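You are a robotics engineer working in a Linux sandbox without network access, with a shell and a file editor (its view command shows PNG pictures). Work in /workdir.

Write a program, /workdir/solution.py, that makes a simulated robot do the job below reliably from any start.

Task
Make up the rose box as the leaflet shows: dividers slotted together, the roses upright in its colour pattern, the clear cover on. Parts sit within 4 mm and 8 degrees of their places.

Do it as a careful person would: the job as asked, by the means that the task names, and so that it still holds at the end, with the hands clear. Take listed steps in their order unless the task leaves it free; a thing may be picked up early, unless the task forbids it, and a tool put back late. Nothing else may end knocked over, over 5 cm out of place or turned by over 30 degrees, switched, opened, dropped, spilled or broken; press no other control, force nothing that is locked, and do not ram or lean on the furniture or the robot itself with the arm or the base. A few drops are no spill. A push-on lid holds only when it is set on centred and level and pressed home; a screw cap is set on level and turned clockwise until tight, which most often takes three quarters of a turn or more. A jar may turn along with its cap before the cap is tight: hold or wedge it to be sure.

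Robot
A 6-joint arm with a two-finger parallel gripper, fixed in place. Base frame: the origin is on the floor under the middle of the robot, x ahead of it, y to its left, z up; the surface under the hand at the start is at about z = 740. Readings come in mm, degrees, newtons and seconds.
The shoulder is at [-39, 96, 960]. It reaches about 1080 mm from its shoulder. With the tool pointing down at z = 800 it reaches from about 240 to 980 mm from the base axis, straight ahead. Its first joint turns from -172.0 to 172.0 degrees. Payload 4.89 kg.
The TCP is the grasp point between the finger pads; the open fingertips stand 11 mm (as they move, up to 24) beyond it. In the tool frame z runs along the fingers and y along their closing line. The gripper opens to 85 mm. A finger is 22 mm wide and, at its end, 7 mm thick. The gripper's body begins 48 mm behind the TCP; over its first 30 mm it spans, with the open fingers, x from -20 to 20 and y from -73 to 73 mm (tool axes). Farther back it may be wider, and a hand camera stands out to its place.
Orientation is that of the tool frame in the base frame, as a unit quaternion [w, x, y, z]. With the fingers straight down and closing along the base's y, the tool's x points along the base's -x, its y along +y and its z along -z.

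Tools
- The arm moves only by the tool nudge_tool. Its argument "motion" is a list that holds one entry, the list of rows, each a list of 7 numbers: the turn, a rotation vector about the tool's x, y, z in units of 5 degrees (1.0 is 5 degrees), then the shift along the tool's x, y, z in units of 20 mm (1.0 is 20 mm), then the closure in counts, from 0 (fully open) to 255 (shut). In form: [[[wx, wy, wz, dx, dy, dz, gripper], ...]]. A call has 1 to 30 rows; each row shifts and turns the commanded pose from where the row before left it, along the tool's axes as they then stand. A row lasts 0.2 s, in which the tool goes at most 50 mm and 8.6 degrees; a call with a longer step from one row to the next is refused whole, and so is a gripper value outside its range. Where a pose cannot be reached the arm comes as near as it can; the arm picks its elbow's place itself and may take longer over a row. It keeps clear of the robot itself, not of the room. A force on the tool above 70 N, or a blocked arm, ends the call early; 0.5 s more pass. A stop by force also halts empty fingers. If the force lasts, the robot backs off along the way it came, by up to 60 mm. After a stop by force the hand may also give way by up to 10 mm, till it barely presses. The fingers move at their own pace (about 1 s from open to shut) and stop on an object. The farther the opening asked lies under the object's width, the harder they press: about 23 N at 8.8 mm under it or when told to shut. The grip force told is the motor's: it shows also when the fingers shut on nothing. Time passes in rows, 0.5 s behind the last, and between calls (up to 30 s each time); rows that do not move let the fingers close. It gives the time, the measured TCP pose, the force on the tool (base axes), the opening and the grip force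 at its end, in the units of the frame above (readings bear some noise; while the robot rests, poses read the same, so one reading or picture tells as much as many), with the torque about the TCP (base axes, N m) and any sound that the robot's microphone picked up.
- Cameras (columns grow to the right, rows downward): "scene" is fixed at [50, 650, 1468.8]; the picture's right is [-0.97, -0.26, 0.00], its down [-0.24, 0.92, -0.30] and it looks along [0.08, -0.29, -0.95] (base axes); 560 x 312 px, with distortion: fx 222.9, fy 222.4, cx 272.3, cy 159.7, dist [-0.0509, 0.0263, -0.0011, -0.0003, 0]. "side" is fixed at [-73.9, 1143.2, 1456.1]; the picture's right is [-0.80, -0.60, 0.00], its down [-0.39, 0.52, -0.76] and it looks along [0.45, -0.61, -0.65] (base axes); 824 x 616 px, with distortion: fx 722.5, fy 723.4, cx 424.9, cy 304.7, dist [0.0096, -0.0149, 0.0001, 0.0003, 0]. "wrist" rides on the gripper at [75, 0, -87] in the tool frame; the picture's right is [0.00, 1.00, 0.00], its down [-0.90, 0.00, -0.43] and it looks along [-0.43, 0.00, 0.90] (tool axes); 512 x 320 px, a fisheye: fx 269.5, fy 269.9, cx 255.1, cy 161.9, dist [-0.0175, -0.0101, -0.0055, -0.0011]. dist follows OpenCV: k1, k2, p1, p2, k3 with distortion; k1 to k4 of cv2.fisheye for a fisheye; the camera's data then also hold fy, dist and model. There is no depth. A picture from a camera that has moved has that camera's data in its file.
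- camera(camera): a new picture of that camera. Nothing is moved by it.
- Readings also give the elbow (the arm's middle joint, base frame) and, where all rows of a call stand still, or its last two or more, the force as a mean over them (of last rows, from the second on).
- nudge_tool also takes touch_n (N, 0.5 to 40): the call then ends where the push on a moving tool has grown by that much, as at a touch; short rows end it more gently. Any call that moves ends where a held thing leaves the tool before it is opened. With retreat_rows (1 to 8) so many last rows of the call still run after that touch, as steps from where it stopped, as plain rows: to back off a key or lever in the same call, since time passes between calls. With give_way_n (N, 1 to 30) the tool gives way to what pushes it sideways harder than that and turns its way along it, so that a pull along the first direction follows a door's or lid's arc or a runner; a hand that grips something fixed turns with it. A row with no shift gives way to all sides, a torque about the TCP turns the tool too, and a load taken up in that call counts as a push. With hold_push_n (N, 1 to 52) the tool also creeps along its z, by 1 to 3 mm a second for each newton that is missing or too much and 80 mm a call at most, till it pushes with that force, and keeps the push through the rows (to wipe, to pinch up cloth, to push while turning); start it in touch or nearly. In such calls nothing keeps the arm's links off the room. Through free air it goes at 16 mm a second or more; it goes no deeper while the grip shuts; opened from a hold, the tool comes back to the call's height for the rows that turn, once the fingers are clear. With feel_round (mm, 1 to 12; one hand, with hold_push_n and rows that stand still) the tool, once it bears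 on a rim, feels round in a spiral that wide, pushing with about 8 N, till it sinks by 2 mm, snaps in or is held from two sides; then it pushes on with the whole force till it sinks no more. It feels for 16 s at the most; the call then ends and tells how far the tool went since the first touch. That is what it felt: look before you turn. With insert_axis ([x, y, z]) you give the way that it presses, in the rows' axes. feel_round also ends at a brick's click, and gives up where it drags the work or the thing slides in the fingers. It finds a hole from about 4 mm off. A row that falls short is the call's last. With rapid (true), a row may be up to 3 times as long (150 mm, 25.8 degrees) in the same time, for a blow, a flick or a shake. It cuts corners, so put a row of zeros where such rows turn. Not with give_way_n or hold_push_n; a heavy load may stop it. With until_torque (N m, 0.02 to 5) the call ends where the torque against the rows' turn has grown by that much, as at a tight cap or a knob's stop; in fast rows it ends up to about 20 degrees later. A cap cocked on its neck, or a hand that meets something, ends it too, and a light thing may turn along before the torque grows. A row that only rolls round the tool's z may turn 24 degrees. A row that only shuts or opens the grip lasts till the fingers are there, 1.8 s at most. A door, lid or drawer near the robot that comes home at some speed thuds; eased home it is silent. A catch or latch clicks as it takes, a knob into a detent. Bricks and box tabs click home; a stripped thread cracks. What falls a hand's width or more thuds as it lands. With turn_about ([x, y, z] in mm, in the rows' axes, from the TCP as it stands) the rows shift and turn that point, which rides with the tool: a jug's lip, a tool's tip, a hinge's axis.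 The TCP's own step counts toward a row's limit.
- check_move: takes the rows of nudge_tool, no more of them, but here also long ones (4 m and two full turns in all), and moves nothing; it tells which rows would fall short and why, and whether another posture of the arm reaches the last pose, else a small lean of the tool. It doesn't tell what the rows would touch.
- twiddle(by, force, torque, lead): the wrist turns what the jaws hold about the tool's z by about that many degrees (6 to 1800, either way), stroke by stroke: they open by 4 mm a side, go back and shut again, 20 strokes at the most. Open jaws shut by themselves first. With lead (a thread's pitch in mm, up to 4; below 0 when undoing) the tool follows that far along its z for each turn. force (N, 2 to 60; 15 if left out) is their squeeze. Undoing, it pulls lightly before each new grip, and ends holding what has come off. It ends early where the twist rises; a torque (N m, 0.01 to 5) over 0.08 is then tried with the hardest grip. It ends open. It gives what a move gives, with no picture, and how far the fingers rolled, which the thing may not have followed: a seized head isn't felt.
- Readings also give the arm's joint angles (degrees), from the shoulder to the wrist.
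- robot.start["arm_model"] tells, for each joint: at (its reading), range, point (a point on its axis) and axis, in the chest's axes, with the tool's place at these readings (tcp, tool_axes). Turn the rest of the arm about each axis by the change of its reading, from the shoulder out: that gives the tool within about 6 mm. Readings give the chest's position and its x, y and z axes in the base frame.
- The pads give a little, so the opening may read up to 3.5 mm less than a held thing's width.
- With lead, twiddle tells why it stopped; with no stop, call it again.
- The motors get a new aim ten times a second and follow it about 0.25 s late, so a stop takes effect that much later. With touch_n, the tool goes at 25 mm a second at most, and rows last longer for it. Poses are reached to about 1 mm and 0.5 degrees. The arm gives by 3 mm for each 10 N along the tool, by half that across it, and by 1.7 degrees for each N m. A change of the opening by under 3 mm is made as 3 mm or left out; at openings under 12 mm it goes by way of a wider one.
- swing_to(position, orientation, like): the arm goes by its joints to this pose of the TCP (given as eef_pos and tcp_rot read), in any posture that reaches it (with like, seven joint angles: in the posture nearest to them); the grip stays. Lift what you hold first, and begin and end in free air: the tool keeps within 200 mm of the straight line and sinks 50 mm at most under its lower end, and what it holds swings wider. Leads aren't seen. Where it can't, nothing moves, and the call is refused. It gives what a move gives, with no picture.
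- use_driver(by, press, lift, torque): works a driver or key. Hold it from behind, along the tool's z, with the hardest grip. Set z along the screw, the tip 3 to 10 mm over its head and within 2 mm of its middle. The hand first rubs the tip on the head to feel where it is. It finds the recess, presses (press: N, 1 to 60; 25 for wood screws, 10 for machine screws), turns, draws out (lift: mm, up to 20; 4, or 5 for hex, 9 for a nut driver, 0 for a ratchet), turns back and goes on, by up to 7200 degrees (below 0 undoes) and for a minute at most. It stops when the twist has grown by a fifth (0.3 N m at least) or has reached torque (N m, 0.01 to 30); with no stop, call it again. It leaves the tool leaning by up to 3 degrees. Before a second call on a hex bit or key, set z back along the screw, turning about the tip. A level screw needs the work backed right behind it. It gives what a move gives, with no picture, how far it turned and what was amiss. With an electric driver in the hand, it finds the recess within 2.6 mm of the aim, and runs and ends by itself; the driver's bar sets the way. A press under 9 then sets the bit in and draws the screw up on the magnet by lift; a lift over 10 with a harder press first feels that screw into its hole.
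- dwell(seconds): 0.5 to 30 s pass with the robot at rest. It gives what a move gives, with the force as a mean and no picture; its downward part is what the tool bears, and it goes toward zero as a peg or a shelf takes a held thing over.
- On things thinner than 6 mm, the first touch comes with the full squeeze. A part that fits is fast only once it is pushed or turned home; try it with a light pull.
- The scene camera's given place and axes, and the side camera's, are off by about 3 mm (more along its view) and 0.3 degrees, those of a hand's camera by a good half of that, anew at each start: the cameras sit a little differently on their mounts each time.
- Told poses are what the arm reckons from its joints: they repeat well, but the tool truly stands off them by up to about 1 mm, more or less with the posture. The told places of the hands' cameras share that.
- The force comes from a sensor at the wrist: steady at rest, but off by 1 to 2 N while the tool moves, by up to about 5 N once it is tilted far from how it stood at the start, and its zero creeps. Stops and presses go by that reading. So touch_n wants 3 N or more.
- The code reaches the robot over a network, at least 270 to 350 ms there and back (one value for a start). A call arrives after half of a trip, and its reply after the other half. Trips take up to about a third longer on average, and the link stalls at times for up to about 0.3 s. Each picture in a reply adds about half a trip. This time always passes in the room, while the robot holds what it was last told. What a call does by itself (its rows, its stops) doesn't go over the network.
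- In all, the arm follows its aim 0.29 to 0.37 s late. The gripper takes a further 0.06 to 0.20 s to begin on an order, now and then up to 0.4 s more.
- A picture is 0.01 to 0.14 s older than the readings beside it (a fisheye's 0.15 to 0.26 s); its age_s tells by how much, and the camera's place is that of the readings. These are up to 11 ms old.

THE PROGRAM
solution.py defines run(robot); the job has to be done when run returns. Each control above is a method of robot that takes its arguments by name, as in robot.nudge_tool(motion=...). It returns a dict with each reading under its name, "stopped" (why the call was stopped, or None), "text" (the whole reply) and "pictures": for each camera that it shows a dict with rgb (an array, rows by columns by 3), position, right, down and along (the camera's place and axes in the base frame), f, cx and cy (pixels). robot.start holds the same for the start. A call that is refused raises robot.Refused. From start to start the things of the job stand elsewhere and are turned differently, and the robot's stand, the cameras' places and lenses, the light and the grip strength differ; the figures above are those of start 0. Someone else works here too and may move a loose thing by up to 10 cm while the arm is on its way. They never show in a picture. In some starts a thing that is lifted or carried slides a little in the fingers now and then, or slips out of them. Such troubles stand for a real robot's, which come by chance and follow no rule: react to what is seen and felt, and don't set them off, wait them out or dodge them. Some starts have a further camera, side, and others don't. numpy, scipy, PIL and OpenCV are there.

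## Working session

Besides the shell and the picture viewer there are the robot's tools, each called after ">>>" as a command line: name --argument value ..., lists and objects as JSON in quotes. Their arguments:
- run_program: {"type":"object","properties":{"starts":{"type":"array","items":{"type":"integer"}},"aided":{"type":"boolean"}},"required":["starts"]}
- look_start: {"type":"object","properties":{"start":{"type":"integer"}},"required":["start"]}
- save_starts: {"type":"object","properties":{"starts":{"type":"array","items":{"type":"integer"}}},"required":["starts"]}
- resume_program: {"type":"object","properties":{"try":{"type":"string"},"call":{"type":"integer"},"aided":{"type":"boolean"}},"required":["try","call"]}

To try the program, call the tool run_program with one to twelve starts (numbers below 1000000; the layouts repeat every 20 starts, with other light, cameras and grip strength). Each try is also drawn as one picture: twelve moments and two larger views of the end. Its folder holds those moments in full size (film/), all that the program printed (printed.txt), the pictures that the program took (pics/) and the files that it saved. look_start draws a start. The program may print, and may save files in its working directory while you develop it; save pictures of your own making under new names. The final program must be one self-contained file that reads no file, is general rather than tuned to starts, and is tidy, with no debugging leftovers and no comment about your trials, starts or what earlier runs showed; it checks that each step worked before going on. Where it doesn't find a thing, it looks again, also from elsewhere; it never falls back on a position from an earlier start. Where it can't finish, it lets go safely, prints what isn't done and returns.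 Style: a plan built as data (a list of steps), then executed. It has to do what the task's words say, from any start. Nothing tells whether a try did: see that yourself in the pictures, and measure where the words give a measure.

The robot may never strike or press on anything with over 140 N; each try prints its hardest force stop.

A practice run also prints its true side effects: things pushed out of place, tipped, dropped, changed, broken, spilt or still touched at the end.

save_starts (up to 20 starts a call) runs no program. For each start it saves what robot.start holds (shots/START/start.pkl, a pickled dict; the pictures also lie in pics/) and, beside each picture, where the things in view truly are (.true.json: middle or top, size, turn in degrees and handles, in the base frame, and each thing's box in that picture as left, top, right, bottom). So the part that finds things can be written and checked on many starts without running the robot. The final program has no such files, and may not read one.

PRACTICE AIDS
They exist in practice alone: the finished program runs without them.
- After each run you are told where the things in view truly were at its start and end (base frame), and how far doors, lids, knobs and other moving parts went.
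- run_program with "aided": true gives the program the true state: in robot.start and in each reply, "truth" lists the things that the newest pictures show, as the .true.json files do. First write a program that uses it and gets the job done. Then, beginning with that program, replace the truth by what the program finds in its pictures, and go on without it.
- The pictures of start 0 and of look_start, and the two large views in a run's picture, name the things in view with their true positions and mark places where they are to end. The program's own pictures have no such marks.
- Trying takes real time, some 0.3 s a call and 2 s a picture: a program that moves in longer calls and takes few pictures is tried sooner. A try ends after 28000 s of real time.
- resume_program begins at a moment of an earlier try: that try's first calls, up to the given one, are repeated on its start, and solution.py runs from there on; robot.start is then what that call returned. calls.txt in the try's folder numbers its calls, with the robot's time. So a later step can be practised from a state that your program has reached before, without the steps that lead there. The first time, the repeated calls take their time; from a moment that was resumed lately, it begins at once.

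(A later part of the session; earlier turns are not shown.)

```bash
cd /workdir && sed -n 420,530p src/2_see.py && sed -n 1,330p src/3_job.py
```

```text
    """
    r, g, b = channels(view, 1.5) - 4
    cup, white, tinted = is_cup(view), is_petal(view, "white"), is_petal(view, "red")
    head = white if colour == "white" else tinted & ((g + b < 0.2 * r + 2) == (colour == "red"))
    against = np.where(white | tinted, 0.3, 1.0) * ~(head | cup)
    known = view.clear * (1 - board_outline(view, box) * (head & white))
    return [blurred((part - against) * known, 1.0) for part in (head, cup)]


@cache
def rose_shapes():
    """The head and the cup, from the middle of the head."""
    angles, (foot, brim) = np.linspace(0, np.pi, 9), CUP_RADII
    return (turned_patches(HEAD_RADIUS * np.sin(angles), 1 - 19 * np.cos(angles)),
            turned_patches([0, foot / 2, *np.linspace(foot, brim, 4), brim / 2, 0],
                           CUP_HEIGHT * np.clip(np.arange(-2, 6) / 3, 0, 1) - HEAD_HEIGHT))


def match_rose(views, guess, box):
    """The rose about a guess, however it is tilted, or None."""
    parts = list(zip(rose_shapes(), zip(*(rose_votes(view, guess.colour, box) for view in views))))
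    starts = [np.eye(3)] + [turn(direction(azimuth), 75) for azimuth in range(0, 360, 60)]
    rough = max((match_shape(views, parts, Pose(guess.head, axes), [4, 4, 4, 20, 20, 0], 4, 100) for axes in starts),
                key=lambda match: match[1] * (1 + 0.04 * match[0].axes[2, 2]))
    pose, _, share = match_shape(views, parts, rough[0], [4, 4, 4, 10, 10, 0], 10, 150)
    note("   rose match", pose.position, np.degrees(np.arccos(pose.axes[2, 2])), bearing(pose.axes[:, 2]), share)
    return Rose(guess.colour, pose.position, pose.axes[:, 2]) if share > 0.6 else None


def spot_heads(views, box):
    """The roses whose heads show in several views at one point, at whatever height."""
    grid, heights = Grid(box.at(130, 40), 330, 3.0), np.arange(MAT + HEAD_RADIUS, RIM + 65, 5)
    disc = np.float32(np.hypot(*grid.stencil(18, 0)) < 18)
    colours = ("white", "pink", "red")
    sums = np.zeros((len(heights), *grid.xy.shape[:2], 7), np.float32)
    for view in views:
        votes = np.dstack([rose_votes(view, colour, box)[0] for colour in colours])
        off = np.linalg.norm(grid.xy - view.position[:2], axis=-1, keepdims=True)
        for level, z in enumerate(heights):
            found = view.sample(np.dstack([view.clear, votes]), grid.at(z))
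            means = cv2.filter2D(np.dstack([found, np.abs(found[..., 1:])]), -1, disc / disc.sum())
            sums[level] += means * (means[..., :1] > 0.9) * (off < 1.1 * (view.position[2] - z))
    shares = sums[..., 1:4] / np.maximum(sums[..., 4:], np.maximum(0.3 * sums[..., :1], 2))
    found = []
    while shares.max() > 0.75:
        level, row, column, colour = np.unravel_index(shares.argmax(), shares.shape)
        found.append(Rose(colours[colour], grid.at(heights[level])[row, column], UP))
        shares[:, np.linalg.norm(grid.xy - grid.xy[row, column], axis=-1) < 32, colour] = 0
    return found


# ---------------------------------------------------------------- the cover

BOW_BLOCK = ((-BOW / 2, BOW / 2), (-KNOT / 2, KNOT / 2), (0, BOW_HEIGHT))


@cache
def ribbon_shape():
    """The bow and the ribbon on the cover's top, from the middle of that."""
    (a, b), strip = COVER_HALF, (-RIBBON / 2, RIBBON / 2)
    blocks = [BOW_BLOCK]
    for s in (-1, 1):
        blocks += [(sorted((s * BOW / 2, s * a)), strip, (0, 0)), (strip, sorted((s * KNOT / 2, s * b)), (0, 0))]
    return np.concatenate([patches(block, 6) for block in blocks])


def ribbon_bands(cover):
    """The ribbon's four arms on the top, then its four ends on the walls."""
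    x, y, z = cover.axes.T
    arms = [(s * x, BOW / 2, COVER_HALF[0]) for s in (-1, 1)] + [(s * y, KNOT / 2, COVER_HALF[1]) for s in (-1, 1)]
    return ([Band(cover.position + way * (inner + 10), cover.position + way * (outer - 6), z) for way, inner, outer in arms]
            + [Band(cover.position + way * outer - 8 * z, cover.position + way * outer - (COVER_HEIGHT - 8) * z, way)
               for way, _, outer in arms])


def search_cover(views, centre, half):
    """The cover's place from the cross of its ribbon, or None."""
    grid = Grid(centre, half, 3.0)
    points = grid.at(MAT + COVER_HEIGHT)
    yellow = np.max([view.sample(is_yellow(view) * view.clear, points) for view in views], 0)

    def cross(along, across):
        off_arms = [np.abs(side) + 99 * (np.abs(length) > limit)
                    for length, side, limit in ((along, across, COVER_HALF[0]), (across, along, COVER_HALF[1]))]
        off = np.minimum(*off_arms)
        bow = (np.abs(along) < BOW / 2) & (np.abs(across) < KNOT / 2 + 2)
        return np.where(bow | (off < RIBBON / 2), 1.0, -0.5 * ((off > 20) & (off < 30)))

    score, place = grid.best_match(yellow, 130, cross, np.arange(0, 180, 3.0))
    return place if score > 0.3 else None


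def match_cover(views, guess):
    """Roughly the pose of the cover's top about a guess, however it is tilted, or None."""
    votes = [blurred((2.0 * is_yellow(view) - 1) * view.clear, 1.5) for view in views]
    pose, _, share = match_shape(views, [(ribbon_shape(), votes)], guess, [12, 12, 20, 10, 10, 6])
    note("   cover match", share)
    return pose if share > 0.3 else None


def fit_cover(views, guess):
    """The pose of the middle of the cover's top, within some mm of a guess, or None."""
    images = [np.where(view.clear > view.outline(guess, BOW_BLOCK), yellowness(view), np.nan) for view in views]
    values, support = fit_bands(views, images, lambda v: ribbon_bands(guess.varied(v)), np.zeros(6), RIBBON,
                                (6, 3, 2), [4, 4, 4, 2, 2, 2])
    note("   cover fit", values, support)
    return guess.varied(values) if min(support[:2].sum(), support[2:4].sum()) >= 6 else None


# ---------------------------------------------------------------- the job

DIVIDER_BITE, DIVIDER_LEAD = 15.0, 80.0     # the grip's depth, and its distance from the near end
ROSE_OPEN, ROSE_GRIP = 52.0, 40.0           # paper roses bear only a light squeeze
ROSE_OPENINGS = (41.0, ROSE_OPEN)
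# How far the fingertips pass the middle of a rose's head, at taking and at placing.
ROSE_BITES = ((5, 5), (4, 1), (1, 4), (1, 1), (1.5, -1.5), (0, 0))
NUDGES = (0, 0.9, -0.9, 1.8, -1.8, 0.4, -0.4, 2.7, -2.7)    # sideways tries at a slot

Held = namedtuple("Held", "origin opening check")


def rose_obstacle(head):
    return Obstacle(Place(*head[:2], 0), (0, 0), HEAD_RADIUS + 1, head[2] + 17)


def level_obstacle(z):
    return Obstacle(Place(0, 0, 0), (1e4, 1e4), 0, z)


def rose_pose(head, axes, bite):
    """The pose that has a rose's head between the pads, `bite` short of the fingertips."""
    return Pose(head - axes[:, 2] * (tip_length(ROSE_GRIP) - bite), axes)


def rose_grasps(rose):
    """The options (cost, pose, opening) at a rose in any attitude: across its head, or else from head to foot."""
    for by, roll, lean in product(range(0, 360, 15), (0, 15, -15, 30, -30), range(-45, 46, 5)):
        heading = bearing(rose.axis) + by
        axes = turn(direction(heading), roll) @ attitude(heading, lean)
        slant, slant_upright = np.degrees(np.arccos(np.clip(-axes[:, 2] @ np.array([UP, rose.axis]).T, -1, 1)))
        skew = abs(axes[:, 1] @ rose.axis)
        if skew < 0.27:
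            middle, opening = rose.head, ROSE_OPEN
            cost = 40 * skew + (max(slant, slant_upright) if slant_upright < 52 else 70 + slant / 2)
        elif skew > 0.96:
            middle, opening = rose.head - (HEAD_HEIGHT - ROSE_HEIGHT / 2) * rose.axis, ROSE_OPEN + ROSE_HEIGHT - 2 * HEAD_RADIUS
            cost = 85 + slant / 2 + 400 * (1 - skew)
        else:
            continue
        for (bite, risk), shift in product(((8, 0), (4, 20), (1, 42), (-1.5, 70)), (0, 7, -7)):
            yield cost + risk + 0.7 * abs(roll) + 2 * abs(shift), rose_pose(middle + shift * axes[:, 0], axes, bite), opening


def divider_pose(place, length, top, lean=0.0):
    """The pose that has an upright divider between the pads."""
    axes = attitude(place.yaw, lean)
    tip = place.at(DIVIDER_LEAD - length / 2, 0, top - DIVIDER_BITE)
    return Pose(tip - axes[:, 2] * tip_length(DIVIDER_THICKNESS), axes)


class Job:
    """What is known of the work place, and the things that can be done there."""

    def __init__(self, robot):
        self.robot, self.arm = robot, Arm(robot, self.holds)
        self.mount, self.tint, self.generator = np.zeros(6), 1.0, np.random.default_rng(0)
        self.bench = self.box = self.cover = None
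        self.views, self.dividers, self.roses, self.stale = [], [], [], True
        self.filled = set()             # the cells that have their rose
        self.held = None                # the part in the hand
        self.rack_grasp = None          # the pose in which the latest divider was picked up
        self.cover_spot = None          # where the cover stood before it was lifted
        self.stood = []                 # fallen dividers that are seen to stand again
        self.vain = None                # the way of righting a divider that was last tried in vain
        self.firmer = False             # whether the latest rose stayed behind when it was lifted
        self.upset = False              # whether a rose may have come to rest on top of something
        self.tried = []                 # the poses in which the fingers have been put to a part

    # ---- looking

    def look(self):
        picture = self.robot.camera(camera="wrist")["pictures"]["wrist"]
        return View(picture, self.mount, self.arm.pose, self.arm.width, self.tint)

    def look_from(self, pose, z=TRAVEL):
        if not self.held:
            self.arm.opening = WIDEST
        self.arm.travel(self.arm.within_reach(pose), z)
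        return self.look()

    def look_down_on(self, point, z):
        """A view from straight above a point; for a far one the hand turns aside and slants outward."""
        outward = self.arm.outward(point)
        poses = [camera_pose(np.array([*point[:2], z]), outward + by) for by in (0, 60, 100, 140)]
        slanted = [poses[-1].turned(direction(outward - 90), slant, poses[-1].at(CAMERA)) for slant in (10, 20, 30)]
        return self.look_from(self.arm.first_in_reach(poses + slanted), z)

    def box_candidates(self):
        """Points at which the box may be, from ever further looks."""
        arm = self.arm
        if self.box:
            yield self.box.at()[:2]
        else:
            yield from spot_box([View(picture) for picture in self.robot.start["pictures"].values()], arm.base)[:3]
        ahead = arm.outward(arm.pose.position)
        for by in (0, 50, -50, 100, -100):
            heading = np.clip(ahead + by, -130, 130)
            view = self.look_from(Pose(arm.base * [1, 1, 0] + 480 * direction(heading) + (SURVEY + 50) * UP,
                                       attitude(heading, 10)), SURVEY)
            scene = View(self.robot.camera(camera="scene")["pictures"]["scene"])
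            yield from spot_box([view, scene], arm.base)[:2]

    def search_for_box(self):
        for point in self.box_candidates():
            pose = camera_pose(np.array([*point, SURVEY]), self.arm.outward(point))
            view = self.look_from(pose.moved(-110 * direction(pose.heading)), SURVEY)
            fit = fit_mount([view], search_box(view, point))
            if fit:
                return fit[0].facing(self.box.yaw if self.box else self.arm.easier(fit[0], fit[0].yaw + 90) + 90)
        raise Setback("the box isn't to be seen")

    def find_box(self):
        """Find the box, and use its rim to learn how the hand's camera sits on its mount."""
        box = self.search_for_box()
        views = [self.look_from(Pose(box.at(z=z), attitude(box.yaw - 90 + by)), z)
                 for by, z in ((-90, 900), (0, 900), (90, 900), (0, 850))]
        fit = fit_mount(views, box)
        if not fit:
            raise Setback("the box's rim doesn't show in all views")
        self.box, self.mount = fit
        self.bench, self.tint = self.box, measure_tint(views, self.box)
        note("box", self.box, "mount", self.mount)

    def measure_box(self, viewpoint, z):
        """Measure the box anew from the pose `viewpoint()`, and give that view."""
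        for _ in range(4):
            view = self.look_from(viewpoint(), z)
            box = fit_box(view, self.box)
            note("  box", box)
            if box:
                self.box, shift = box, apart(box, self.box)
                if shift < 3:
                    return view
            elif self.held:
                break
            else:
                self.box = self.search_for_box()
        raise Setback("the box isn't where it was")

    def look_into_box(self, along=0.0, across=50.0):
        return self.measure_box(lambda: camera_pose(self.box.at(0.7 * along, across + 30, TRAVEL), self.box.yaw - 90),
                                TRAVEL - 20)

    def in_box(self, point, margin=0.0):
        return bool(np.all(np.abs(self.box.local(point)) < np.add(RIM_HALF, margin)))

    def on_bench(self, point):
        """Whether a point lies before the leaflet, which stands behind the box."""
        return self.bench.local(point)[1] > BACK

    def loose_dividers(self, view):
        return [blob for blob in spot_dividers(view) if self.on_bench(blob.place) and not self.in_box(blob.place, 20)
                and not (self.cover and np.all(np.abs(self.cover.local(blob.place)) < np.add(COVER_HALF, 10)))]

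    def survey(self, wide=False):
        """Look over the work place along the box's long axis and note where the parts are."""
        if self.views:
            self.look_into_box()
        spots = [(along, 80) for along in (-330, -150, 30, 210, 390)]
        if wide:
            spots += [(570, 80), *((along, -50) for along in (540, 380, 220, 60, -100, -260, -420)), (-510, 80),
                      *((along, 190) for along in (-330, -150, 30, 210, 390))]
        self.views, self.dividers, self.roses, self.stale = [], [], [], False
        for spot in spots:
            point = self.bench.at(*spot, SURVEY)
            heading = self.arm.easier(point, self.bench.yaw)
            self.views.append(self.look_from(Pose(point + 15 * direction(heading), attitude(heading)), SURVEY))
        seen = [(apart(rose.head, view.position), rose) for view in self.views for rose in spot_roses(view)
                if self.on_bench(rose.head)]
        for _, rose in sorted(seen, key=lambda entry: entry[0]):
            if all(apart(rose.head, other.head) > 32 for other in self.roses):
                self.roses.append(rose)
        self.cover = search_cover(self.views, self.box, 650)
        blobs = [blob for view in self.views for blob in self.loose_dividers(view)]
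        for blob in sorted(blobs, key=lambda blob: 2 * blob.width - blob.length):
            if all(apart(blob.place, other) > 70 for other in self.dividers):
                self.dividers.append(blob.place)
        note("survey", self.dividers, self.cover, len(self.roses), [(r.colour[0], r.head[:2].round()) for r in self.roses])

    def searching(self, find):
        """The result of `find()`, with a new and then a wider survey as long as it gives none."""
        for wide in (False, True) if self.stale else (None, False, True):
            if wide is not None:
                self.survey(wide)
            found = find()
            if found:
                return found
        raise Setback("the part isn't to be seen")

    def obstacles(self, but=None, divided=True):
        """All that stands on the table, but for the rose whose head is at `but`."""
        a, b = RIM_HALF
        things = []
        if divided:
            things += [Obstacle(self.box, RIM_HALF, 0, FLOOR)]
            things += [Obstacle(self.slot(*slot), (slot[0] / 2, 0), DIVIDER_THICKNESS, FLOOR + DIVIDER_HEIGHT)
                       for _, *slot in DIVIDERS]
        things += [Obstacle(self.bench.shifted(0, LEAFLET - LEAFLET_SLOPE * height - 50), (180, 50), 0, TABLE + height)
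                   for height in (20, 45, 70, 110)]
        things += [Obstacle(self.box.shifted(side * a, 0), (0, b), WALL + 2.5, RIM) for side in (-1, 1)]
        things += [Obstacle(self.box.shifted(0, side * b), (a, 0), WALL + 2.5, RIM) for side in (-1, 1)]
        heads = [rose.head for rose in self.roses] + [self.box.at(*cell, FLOOR + HEAD_HEIGHT) for cell in self.filled]
        things += [rose_obstacle(head) for head in heads if but is None or apart(head, but) > 28]
        if self.cover:
            things += [Obstacle(self.cover, COVER_HALF, 2, MAT + COVER_HEIGHT)]
        return things

    def free_place(self, length, obstacles):
        """A bare stretch of the mat, well away from everything, at which the arm moves freely."""
        grid = Grid(self.box, 600, 5.0)
        points = grid.at(MAT)
        bare = np.max([view.sample(is_mat(view) * view.clear, points) for view in self.views], 0) > 0.5
        room = grid.cell * cv2.distanceTransform(cv2.morphologyEx(np.uint8(bare), cv2.MORPH_CLOSE, np.ones((3, 3))), cv2.DIST_L2, 3)
        room = np.minimum(2 * room, np.min([obstacle.distance(points) for obstacle in obstacles], 0))
        strain = 0.2 * np.maximum(np.abs(np.linalg.norm(grid.xy - self.arm.base[:2], axis=-1) - 620) - 100, 0)
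        strain += np.maximum(np.abs(self.bench.local(points) - (100, 20)) - (280, 140), 0) @ (0.2, 3)
        options = []
        for yaw in self.box.yaw + np.arange(0, 180, 15):
            along, across = grid.stencil(length / 2 + 5, yaw)
            least = cv2.erode(room, np.uint8((np.abs(along) < length / 2 + 3) & (np.abs(across) < 3)))
            merit = np.minimum(least, 70) + 3 * np.minimum(least, 25) - strain
            options.append((merit.max(), Place(*grid.xy.reshape(-1, 2)[merit.argmax()], yaw)))
        note("  free", max(options))
        return max(options)[1]

    # ---- handling

    def take(self, pose, opening, grip, check):
        """Go down to a pose from just above it and shut to `grip`; `check()` tells whether the part is held."""
        self.tried.append(pose)
        if self.arm.move(pose, 5, touch=4):
            raise Setback("the fingers met something on the way down")
        self.held = Held(pose, opening, check)
        self.arm.shut(grip)

    def holds(self):
        return bool(self.held and self.held.check())

    def check_hold(self):
        if not self.holds():
            raise Setback("the part isn't in the fingers")

    def let_go(self):
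        self.arm.set_opening(self.held.opening)
        self.held = None
        self.arm.move(self.arm.within_reach(self.arm.aim.moved(40 * UP)), 14)

    def recover(self):
        """Put back what the hand still holds and get it clear."""
        arm, self.stale, self.upset = self.arm, True, True
        for _ in range(3):
            try:
                if self.holds():
                    arm.rise(arm.aim.position[2] + 40, 10)
                    arm.travel(arm.within_reach(self.held.origin.moved(65 * UP)), COVER_TRAVEL, 25)
                    arm.move(self.held.origin, 4, touch=5)
                if self.held:
                    self.let_go()
                return arm.rise(TRAVEL)
            except Setback:
                continue

    # ---- the dividers

    def measure_divider(self, near, length):
        """The place of an upright divider of this length about `near`, seen along its plane, or None."""
        top = MAT + DIVIDER_HEIGHT
        for aside in (0, 40, -80, 0, 0):
            near = near.facing(self.arm.outward(near))
            view = self.look_from(camera_pose(near.at(-100, 0, TRAVEL + 10), near.yaw))
            blobs = self.loose_dividers(view)
            note("  blobs", blobs)
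            if not blobs:
                return None
            fitting = [blob.place for blob in blobs if abs(blob.length - length) < 14 and blob.width < 22]
            if not fitting:
                near = max(blobs, key=lambda blob: blob.length).place.shifted(0, aside)
                continue
            near = min(fitting, key=lambda place: apart(place, near)).facing(view.pose.heading)
            if abs(near.local(view.position)[1]) < 30 and abs(wrap(near.yaw - view.pose.heading)) < 4:
                line = fit_top_edge(view, near, top, (8 - length / 2, length / 2 - 30), 5)
                place = line and fit_near_end(view, line, length, top, 8)
                if place and abs(place.local(view.position)[1]) < 8:
                    self.dividers = [place] + [other for other in self.dividers if apart(other, place) > 30]
                    return place
                near = place or near
        return None

    def find_divider(self, length):
        return next(filter(None, (self.measure_divider(near, length) for near in self.dividers)), None)

    def slot(self, length, along, across):
        place = self.box.shifted(along, across, 0 if length == LONG else 90)
        return place.facing(self.arm.outward(place))

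    def slot_divider(self, length, along, across):
        """See to it that a divider stands in its slot, down on the floor of the box."""
        slot, top = partial(self.slot, length, along, across), FLOOR + DIVIDER_HEIGHT
        if not fit_top_edge(self.look_into_box(along, across), slot(), top, (-60, 60), 4):
            self.move_divider(self.searching(lambda: self.find_divider(length)), length, slot)
        proud = self.press_home(slot(), top)
        if proud > 2.5:
            self.take_divider(divider_pose(slot(), length, top + proud))
            self.held = self.held._replace(origin=self.rack_grasp)
        if abs(proud) > 2.5:
            raise Setback("the divider isn't down in its slot")

    def take_divider(self, grasp):
        arm = self.arm
        arm.opening = 16
        arm.travel(grasp.moved(30 * UP), TRAVEL - 20)
        self.take(grasp, 16, 0, lambda: 1.2 < arm.width < 5)
        self.check_hold()

    def move_divider(self, place, length, slot):
        """Take the divider at `place`, measure it in the hand and slot it in at `slot()`."""
        arm, top = self.arm, MAT + DIVIDER_HEIGHT
        note("divider", place)
        lean = next((lean for lean in (0, 8, 16)
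                     if arm.reaches(*(divider_pose(where, length, top + 60, lean) for where in (place, slot())))), 24)
        self.take_divider(divider_pose(place, length, top, lean))
        grasp = self.rack_grasp = arm.pose
        arm.move(arm.aim.moved(35 * UP), 10)
        arm.travel(arm.within_reach(grasp.along_with(place.pose(top), slot()._replace(yaw=place.yaw).pose(top + 70))), TRAVEL - 20)
        view = self.measure_box(lambda: grasp.along_with(place.pose(top), slot().shifted(-12).pose(top + 70)), TRAVEL - 20)
        self.check_hold()
        carried = place.pose(top).along_with(grasp, view.pose)
```

```bash
cd /workdir && sed -n 330,660p src/3_job.py
```

```text
        carried = place.pose(top).along_with(grasp, view.pose)
        held, top = carried.place, carried.position[2]
        line = fit_top_edge(view, held, top, (4 - length / 2, DIVIDER_LEAD - 22 - length / 2), 3)
        measured = line and fit_near_end(view, line, length, top, 7)
        note("  held", held, measured)
        if not measured:
            raise Setback("the divider has shifted in the hand")
        measured = measured.shifted(-length / 2, 0, (held.yaw - measured.yaw) / 2).shifted(length / 2)
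        self.insert(view.pose.along_with(measured.pose(top), slot().pose(FLOOR + DIVIDER_HEIGHT)), slot(), length)
        box = fit_box(self.look(), self.box, walls=2)
        note("  seated in", box)
        if not box:
            raise Setback("the box isn't where it was")
        self.let_go()

    def insert(self, seat, slot, length):
        """Dip the near end into the box and slide it up to its wall, then feel each end into its slot."""
        arm, corner, side = self.arm, slot.at(-length / 2, 0, FLOOR), direction(slot.yaw + 90)
        mouth = FLOOR + SLOT_DEPTH[length]

        def pose(z, rise=0.0, near=0.0, far=0.0, gap=0.0):
            """The near end's foot at height `z`, the far end `rise` higher, each so far to the side."""
            tilted = seat.turned(-side, np.degrees(rise / length), corner)
            swung = tilted.turned(UP, np.degrees((far - near) / length), corner)
            return swung.moved(gap * direction(slot.yaw) + near * side + (z - FLOOR) * UP)

        arm.move(pose(RIM + 6, 20, gap=5), 20)
        if arm.move(pose(RIM - 6, 20, gap=5), 3, touch=4):
            raise Setback("the divider met the rim")
        arm.move(pose(RIM - 6, 14, gap=-0.8), 1.5, touch=6)
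        for near in NUDGES:
            arm.move(pose(RIM - 6, 0, near, near, -0.4), 3, touch=5)
            if not arm.move(pose(mouth - 7, 10, near, near, 0.2), 3, touch=3.5) and abs(arm.force[2]) < 4:
                break
        else:
            raise Setback("the divider's near end doesn't find its slot")
        for far in np.add(near, NUDGES):
            if far != near:
                arm.move(pose(mouth - 7, 12, near, far, 0.2), 4)
            arm.move(pose(FLOOR - 2, 0, near, far), 3, touch=5)
            note("  insert", near, far, arm.pose.position - seat.position, arm.force)
            if arm.pose.position[2] < seat.position[2] + 5:
                return
        raise Setback("the divider's far end doesn't find its slot")

    def press_home(self, place, top):
        """Press with the shut fingertips, and give how far above `top` they meet the part."""
        arm = self.arm
        for lean in (0, 8, 16, 24):
            axes = attitude(place.yaw, lean)
            pose = Pose(place.at(z=top + 11 * np.sin(np.radians(lean))) - tip_length(0) * axes[:, 2], axes)
            if arm.reaches(pose):
                break
        arm.opening = 0
        arm.travel(arm.within_reach(pose.moved(32 * UP)), arm.aim.position[2])
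        arm.move(pose.moved(-5 * UP), 5, touch=6)
        proud = arm.pose.position[2] - pose.position[2]
        note("  pressed", proud)
        arm.move(arm.aim.moved(30 * UP), 15)
        return proud

    # ---- fallen dividers

    def right_dividers(self):
        """After a setback, stand any divider that has fallen upright on the mat.

        One that is wedged in among the others waits until those are in the box.
        """
        self.stood = []
        for _ in range(8):
            if not self.stale:
                return
            plates = self.find_plates()
            fallen = sorted((plate for plate in plates if not self.stands_well(plate)), key=lambda plate: plate.pose.axes[2, 2])
            note("plates", [(p.length, self.box.local(p.pose.position), p.pose.position[2], p.pose.axes[2]) for p in fallen], len(plates))
            self.stale = self.right_one(fallen, plates)
            if not self.stale and any(self.in_box(plate.pose.position, 60) for plate in fallen):
                raise Setback("the fallen divider can't be got at")
        raise Setback("the fallen divider doesn't come to stand")

    def find_plates(self):
        """All dividers, however they lie, from views all round."""
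        self.survey()
        box = self.box
        views = [self.look_from(camera_pose(box.at(along, across, TRAVEL) - back * direction(box.yaw + by), box.yaw + by))
                 for by, across, back in ((-90, 60, 0), (0, 140, 80), (0, -50, 80), (90, -175, 0), (180, -50, 80))
                 for along in (300, 150, 0, -150)[::-1 if across in (140, -175) else 1]]
        plates = self.stood + spot_plates(views, box, self.cover, self.stood, self.generator)
        self.roses = [rose for rose in self.roses if rose.colour != "white" or all(
            plate.distance(np.array([*rose.head[:2], plate.pose.position[2]])) > 15 for plate in plates)]
        lone = [plate.pose.place for plate in plates
                if all(other is plate or apart(other.pose.position, plate.pose.position) > 60 for other in plates)]
        self.dividers = [place for place in lone if not self.in_box(place)] + self.dividers
        return plates

    def stands_well(self, plate):
        position = plate.pose.position
        return plate.upright and (not self.in_box(position, 20) or any(
            length == plate.length and apart(position, self.box.at(*slot)) < 9 for _, length, *slot in DIVIDERS))

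    def right_one(self, fallen, plates):
        """Bring a fallen plate a step nearer to standing, and tell whether there was a way to."""
        actions = sorted((self.stand_divider, self.lay_on_corner, self.drag_divider), key=lambda action: action == self.vain)
        for plate in fallen:
            for self.vain in actions:
                if self.vain(plate, self.obstacles(divided=False) + [other for other in plates if other is not plate]):
                    self.vain = None
                    return True
        self.vain = None
        return False

    def best_grasp(self, options, obstacles):
        """Of the options (cost, pose, opening, ...), one that costs little, leaves the hand room and is new; or None."""
        best = (np.inf, None)
        for cost, pose, opening, *rest in sorted(options, key=lambda option: option[0]):
            before = pose.moved(-30 * pose.axes[:, 2])
            if cost < best[0] and pose.axes[2, 2] < -0.45 and self.arm.reaches(pose, before, pose.moved(40 * UP)):
                room = clearances(pose, (opening,), obstacles).min()
                cost += 4 * max(8 - room, 0) + self.generator.uniform(0, 4)
                cost += sum(max(40 - 2 * pose.gap(other), 0) for other in self.tried)
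                if room > 2.5 and cost < best[0] and clearances(before, (opening,), obstacles).min() > 2.5:
                    best = cost, (pose, opening, *rest)
        return best[1]

    def grasp_by_faces(self, plate, obstacles):
        """A pose over a plate's top edge, the opening for it, and the pose to which the shutting fingers tip the plate."""
        options, end = [], plate.length / 2 - 10
        for tip in range(0, 41, 10):
            tipped = max((plate.pose.turned(plate.pose.axes[:, 0], angle, plate.pose.at([0, 0, -DIVIDER_HEIGHT / 2]))
                          for angle in (tip, -tip)), key=lambda pose: pose.axes[2, 2])
            opening, bite = 18 + 2 * DIVIDER_HEIGHT * np.sin(np.radians(tip)), 13 + tip / 5
            for along in np.linspace(-end, end, 21):
                for heading, lean in ((heading, lean) for heading in (0, 180) for lean in (-15, 0, 15, 30)):
                    axes = tipped.axes @ attitude(heading, lean)
                    pose = Pose(tipped.at([along, 0, DIVIDER_HEIGHT / 2 - bite]) - axes[:, 2] * tip_length(DIVIDER_THICKNESS), axes)
                    slant = np.degrees(np.arccos(np.clip(-axes[2, 2], -1, 1)))
                    options.append((0.5 * slant + 0.6 * tip + 0.3 * abs(lean) + abs(along) / 8, pose, opening, tipped))
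        return self.best_grasp(options, obstacles + [level_obstacle(MAT), Obstacle(self.box, RIM_HALF, 0, FLOOR)])

    def stand_divider(self, plate, obstacles):
        """Take a plate by its faces and stand it on the mat. Tells whether there was a way to."""
        arm, way = self.arm, self.grasp_by_faces(plate, obstacles)
        if not way:
            return False
        grasp, opening, tipped = way
        place, along = self.free_place(plate.length, obstacles + self.obstacles()), (grasp.position - tipped.position) @ tipped.axes[:, 0]
        goals = [grasp.along_with(tipped, place.shifted(by=by).pose(MAT + DIVIDER_HEIGHT / 2).varied([0, 0, 0, 0, -along / 40, 0]))
                 for by in (0, 180)]
        goal = arm.within_reach(max(goals, key=lambda goal: (arm.reaches(goal), -abs(arm.posture(goal)[1]))))
        note("  stand", along, opening, np.degrees(np.arccos(-grasp.axes[2, 2])), place)
        arm.opening = opening
        arm.travel(grasp.moved(-30 * grasp.axes[:, 2]))
        self.take(grasp, 20, 0, lambda: 1.2 < arm.width < 5)
        self.check_hold()
        arm.move(arm.within_reach(arm.aim.moved(40 * UP)), 8)
        arm.travel(arm.within_reach(goal.moved(25 * UP)), COVER_TRAVEL, 25)
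        arm.move(goal.moved(-14 * UP), 3, touch=7)
        self.let_go()
        seen = self.measure_divider(place, plate.length)
        if seen and apart(seen, place) < 40:
            self.stood.append(Plate(seen.pose(MAT + DIVIDER_HEIGHT / 2), plate.length))
        return True

    def grasp_by_edges(self, plate, obstacles):
        """A pose across a plate that lies rather flat, and the opening for it."""
        face = plate.pose.varied([0, 0, 0, -90 * np.sign(plate.pose.axes[2, 1]), 0, 0])
        slope = np.degrees(np.arctan2(face.axes[2, 1], face.axes[2, 2]))
        eased = slope if abs(slope) < 12 else slope / 2
        face, options = face.varied([0, 0, 0, -eased, 0, 0]), []
        depth = 4.5 + DIVIDER_HEIGHT / 2 * abs(np.sin(np.radians(eased)))
        for along in np.linspace(-0.45, 0.45, 19) * plate.length if abs(slope) < 50 else ():
            for heading, lean in ((heading, lean) for heading in (0, 180) for lean in (0, 12, 24)):
                axes = face.axes @ attitude(heading, lean)
                pose = Pose(face.at([along, 0, -depth]) - axes[:, 2] * tip_length(DIVIDER_HEIGHT), axes)
                options.append((lean + abs(along) / 4 + abs(self.arm.posture(pose)[1]) / 30, pose, DIVIDER_HEIGHT + 9))
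        return self.best_grasp(options, obstacles)

    def lay_on_corner(self, plate, obstacles):
        """Take a flat plate by its edges and lay it over a corner of the box, where its faces can be gripped."""
        arm, way = self.arm, self.grasp_by_edges(plate, obstacles)
        if not way:
            return False
        (grasp, opening), goals = way, []
        for a, b in ((1, 1), (-1, 1), (1, -1), (-1, -1)):
            corner = self.box.shifted(a * RIM_HALF[0], b * RIM_HALF[1], bearing([a, b])).shifted(-26)
            normal, outward = np.sign(plate.pose.axes[2, 1]) * UP, direction(corner.yaw)
            laid = Plate(Pose(corner.at(z=RIM + 1.5), np.stack([np.cross(normal, outward), normal, outward], 1)), plate.length)
            goal, onward = grasp.along_with(plate.pose, laid.pose), self.grasp_by_faces(laid, obstacles)
            outline = laid.pose.moved(4 * UP).at(block_points(laid.block, 8))
            if onward and arm.reaches(goal, goal.moved(30 * UP)) and min(thing.distance(outline).min() for thing in obstacles) > 2:
                goals.append((onward[0].axes[2, 2], a, b, goal))
        note("  corners", [goal[:3] for goal in goals])
        if not goals:
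            return False
        goal = min(goals)[-1]
        arm.opening = opening
        arm.travel(grasp.moved(-30 * grasp.axes[:, 2]))
        if arm.move(grasp, 2.5, touch=3):
            grasp = arm.pose.moved(0.7 * UP)
        self.take(grasp, opening, DIVIDER_HEIGHT - 5, lambda: abs(arm.width - DIVIDER_HEIGHT) < 3)
        self.check_hold()
        arm.move(arm.within_reach(arm.aim.moved(40 * UP)), 8)
        arm.travel(goal.moved(20 * UP), TRAVEL, 25)
        arm.move(goal.moved(-2 * UP), 2.5, touch=3)
        self.let_go()
        return True

    def drag_divider(self, plate, obstacles):
        """Put the fingertips on a plate that can't be gripped and drag it to where it has more room."""
        arm, place, points = self.arm, plate.pose.place, plate.pose.at(block_points(plate.block, 6))

        def crowding(shift):
            room = [np.min([thing.distance(points + part * shift) for thing in obstacles], 0) for part in (0.3, 0.65, 1)]
            goal = plate._replace(pose=plate.pose.moved(shift))
            astray = max(abs(self.box.local(goal.pose.position)[1] - 20) - 140, 0)
            free = self.grasp_by_faces(goal, obstacles) or self.grasp_by_edges(goal, obstacles)
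            return np.mean(np.maximum(12 - np.array(room), 0) ** 3) + astray / 2 + self.generator.uniform(0, 2) - 100 * bool(free)

        ways = [(0, 45), (180, 45)] + [(90, 18), (-90, 18)] * int(abs(plate.pose.axes[2, 2]) < 0.3)
        shift = min((length * direction(place.yaw + by) for by, length in ways), key=crowding)
        options = []
        for along, up in ((along, up) for along in (0, -20, 20, -45, 45) for up in (0, -8, 8)):
            for heading, lean in ((place.yaw + by, lean) for by in (0, 180) for lean in (0, 20)):
                axes = attitude(heading, lean)
                pose = Pose(plate.pose.at([along, 0, up]) + (1.5 + lean / 5) * UP - axes[:, 2] * tip_length(0), axes)
                if arm.reaches(pose.moved(shift)) and clearances(pose.moved(shift), (0,), obstacles).min() > 1:
                    options.append((lean + abs(along) / 5 + abs(up) / 2 + abs(arm.posture(pose)[1]) / 30, pose, 0))
        way = self.best_grasp(options, obstacles)
        if not way:
            return False
        pose, arm.opening = way
        note("  drag", pose.position, self.box.local(self.box.at() + shift))
        arm.travel(pose.moved(35 * UP))
        arm.move(pose.moved(-6 * UP), 3, touch=3)
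        arm.drag(shift, 4)
        arm.rise(TRAVEL, 15)
        return True

    # ---- the roses

    def rose_grip(self, head, lean, bite, obstacles):
        """The reachable pose at an upright rose that leaves the fingers the most room, or None."""
        arm, best = self.arm, (-np.inf, None)
        for by in range(0, 360, 15):
            pose = rose_pose(head, attitude(self.box.yaw + by, lean), bite)
            if arm.reaches(pose, pose.moved(45 * UP)):
                room = clearances(pose, ROSE_OPENINGS, obstacles)
                merit = np.minimum(room, 9).sum() - abs(wrap(pose.heading - arm.outward(head))) / 150
                if room.min() > 1.5 and merit > best[0]:
                    best = merit, pose
        return best[1]

    def measure_rose(self, guess):
        """Measure a rose from above and from aside; None if none of its colour is there."""
        for _ in range(3):
            above = self.look_down_on(guess.head, TRAVEL - 25)
            seen = spot_roses(above)
            self.roses = [rose for rose in self.roses if apart(rose.head, guess.head) > 30
                          and all(apart(rose.head, other.head) > 30 for other in seen)]
            self.roses += [rose for rose in seen if self.on_bench(rose.head) and not self.in_filled_cell(rose.head)]
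            like = [rose for rose in self.roses if rose.colour == guess.colour
                    and any(rose is other for other in seen) and apart(rose.head, guess.head) < 120]
            if not like:
                return None
            rose = min(like, key=lambda rose: apart(rose.head, guess.head))
            if apart(rose.head, guess.head) < 20:
                poses = [above.pose.moved(60 * direction(above.pose.heading + by)) for by in (180, -90, 90)]
                aside = self.look_from(self.arm.first_in_reach(poses), TRAVEL - 25)
                second = fit_head(aside, rose.colour, rose.head)
                if second is not None:
                    head, miss = cross_sights([above, aside], [rose.head, second])
                    note("  rose", rose.colour, rose.head, head, miss)
                    rose = rose._replace(head=np.array([*head[:2], max(head[2], TABLE + HEAD_RADIUS)]))
                    match = miss < 2 and abs(head[2] - MAT - HEAD_HEIGHT) < 13 and match_rose([above, aside], rose, self.box)
                    if match and match.tilt < 30:
                        return rose
                return self.examine_rose(rose)
            guess = rose
        return None

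    def examine_rose(self, guess):
        """Measure a rose in any attitude from all round; None if it isn't there."""
        point, outward = np.array([*guess.head[:2], TRAVEL]), self.arm.outward(guess.head)
        views = [self.look_down_on(point, TRAVEL)]
        views += [self.look_from(camera_pose(point - 70 * direction(outward + by), outward + by)) for by in (90, 0, -90)]
        rose = match_rose(views, guess, self.box)
        if rose and rose.tilt > 50 and not self.in_box(rose.head):
            lying = np.array([*rose.head[:2], ground_under(views, rose.head) + HEAD_RADIUS])
            if rose.head[2] < lying[2] + 8:
                return Rose(rose.colour, lying, turn(direction(bearing(rose.axis) + 90), LYING_TILT) @ UP)
        return rose

    def in_filled_cell(self, point):
        return any(apart(point, self.box.at(*cell)) < 20 for cell in self.filled)

    def find_rose(self, colour):
        """A loose rose of this colour; one that has fallen into the box goes first."""
        tried = []
        while True:
            guesses = [rose for rose in self.roses if rose.colour == colour and not self.in_filled_cell(rose.head)
                       and all(apart(rose.head, point) > 20 for point in tried)]
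            if not guesses:
                return None
            guess = min(guesses, key=lambda rose: apart(rose.head, self.box))
            tried.append(guess.head)
            rose = self.measure_rose(guess)
            if rose:
                return rose

    def take_rose(self, rose, pose, opening=ROSE_OPEN):
        arm, in_hand = self.arm, (rose.head - pose.position) @ pose.axes

        def check():
            view = self.look()
            return heart(view, is_petal(view, rose.colour), view.pose.at(in_hand)) > 0.8

        arm.opening = opening
        arm.travel(pose.moved(38 * (UP - pose.axes[2, 1] * pose.axes[:, 1])), max(TRAVEL - 25, rose.head[2] + 60))
        self.take(pose, opening - 2, opening - ROSE_OPEN + ROSE_GRIP - 2 * self.firmer, check)
        self.roses = [other for other in self.roses if apart(other.head, rose.head) > 28]
        self.firmer = True
        arm.move(arm.within_reach(arm.aim.moved(45 * UP)), 15)
        self.check_hold()
        self.firmer = False

    def put_rose(self, colour, pose, head):
        """Set the held rose down, which the given pose brings with its head to `head`."""
        arm = self.arm
        arm.travel(pose.moved(62 * UP), TRAVEL - 20)
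        self.check_hold()
        arm.move(pose.moved(12 * UP), 5, touch=3.5) or arm.move(pose.moved(-0.5 * UP), 3, touch=3.5)
```

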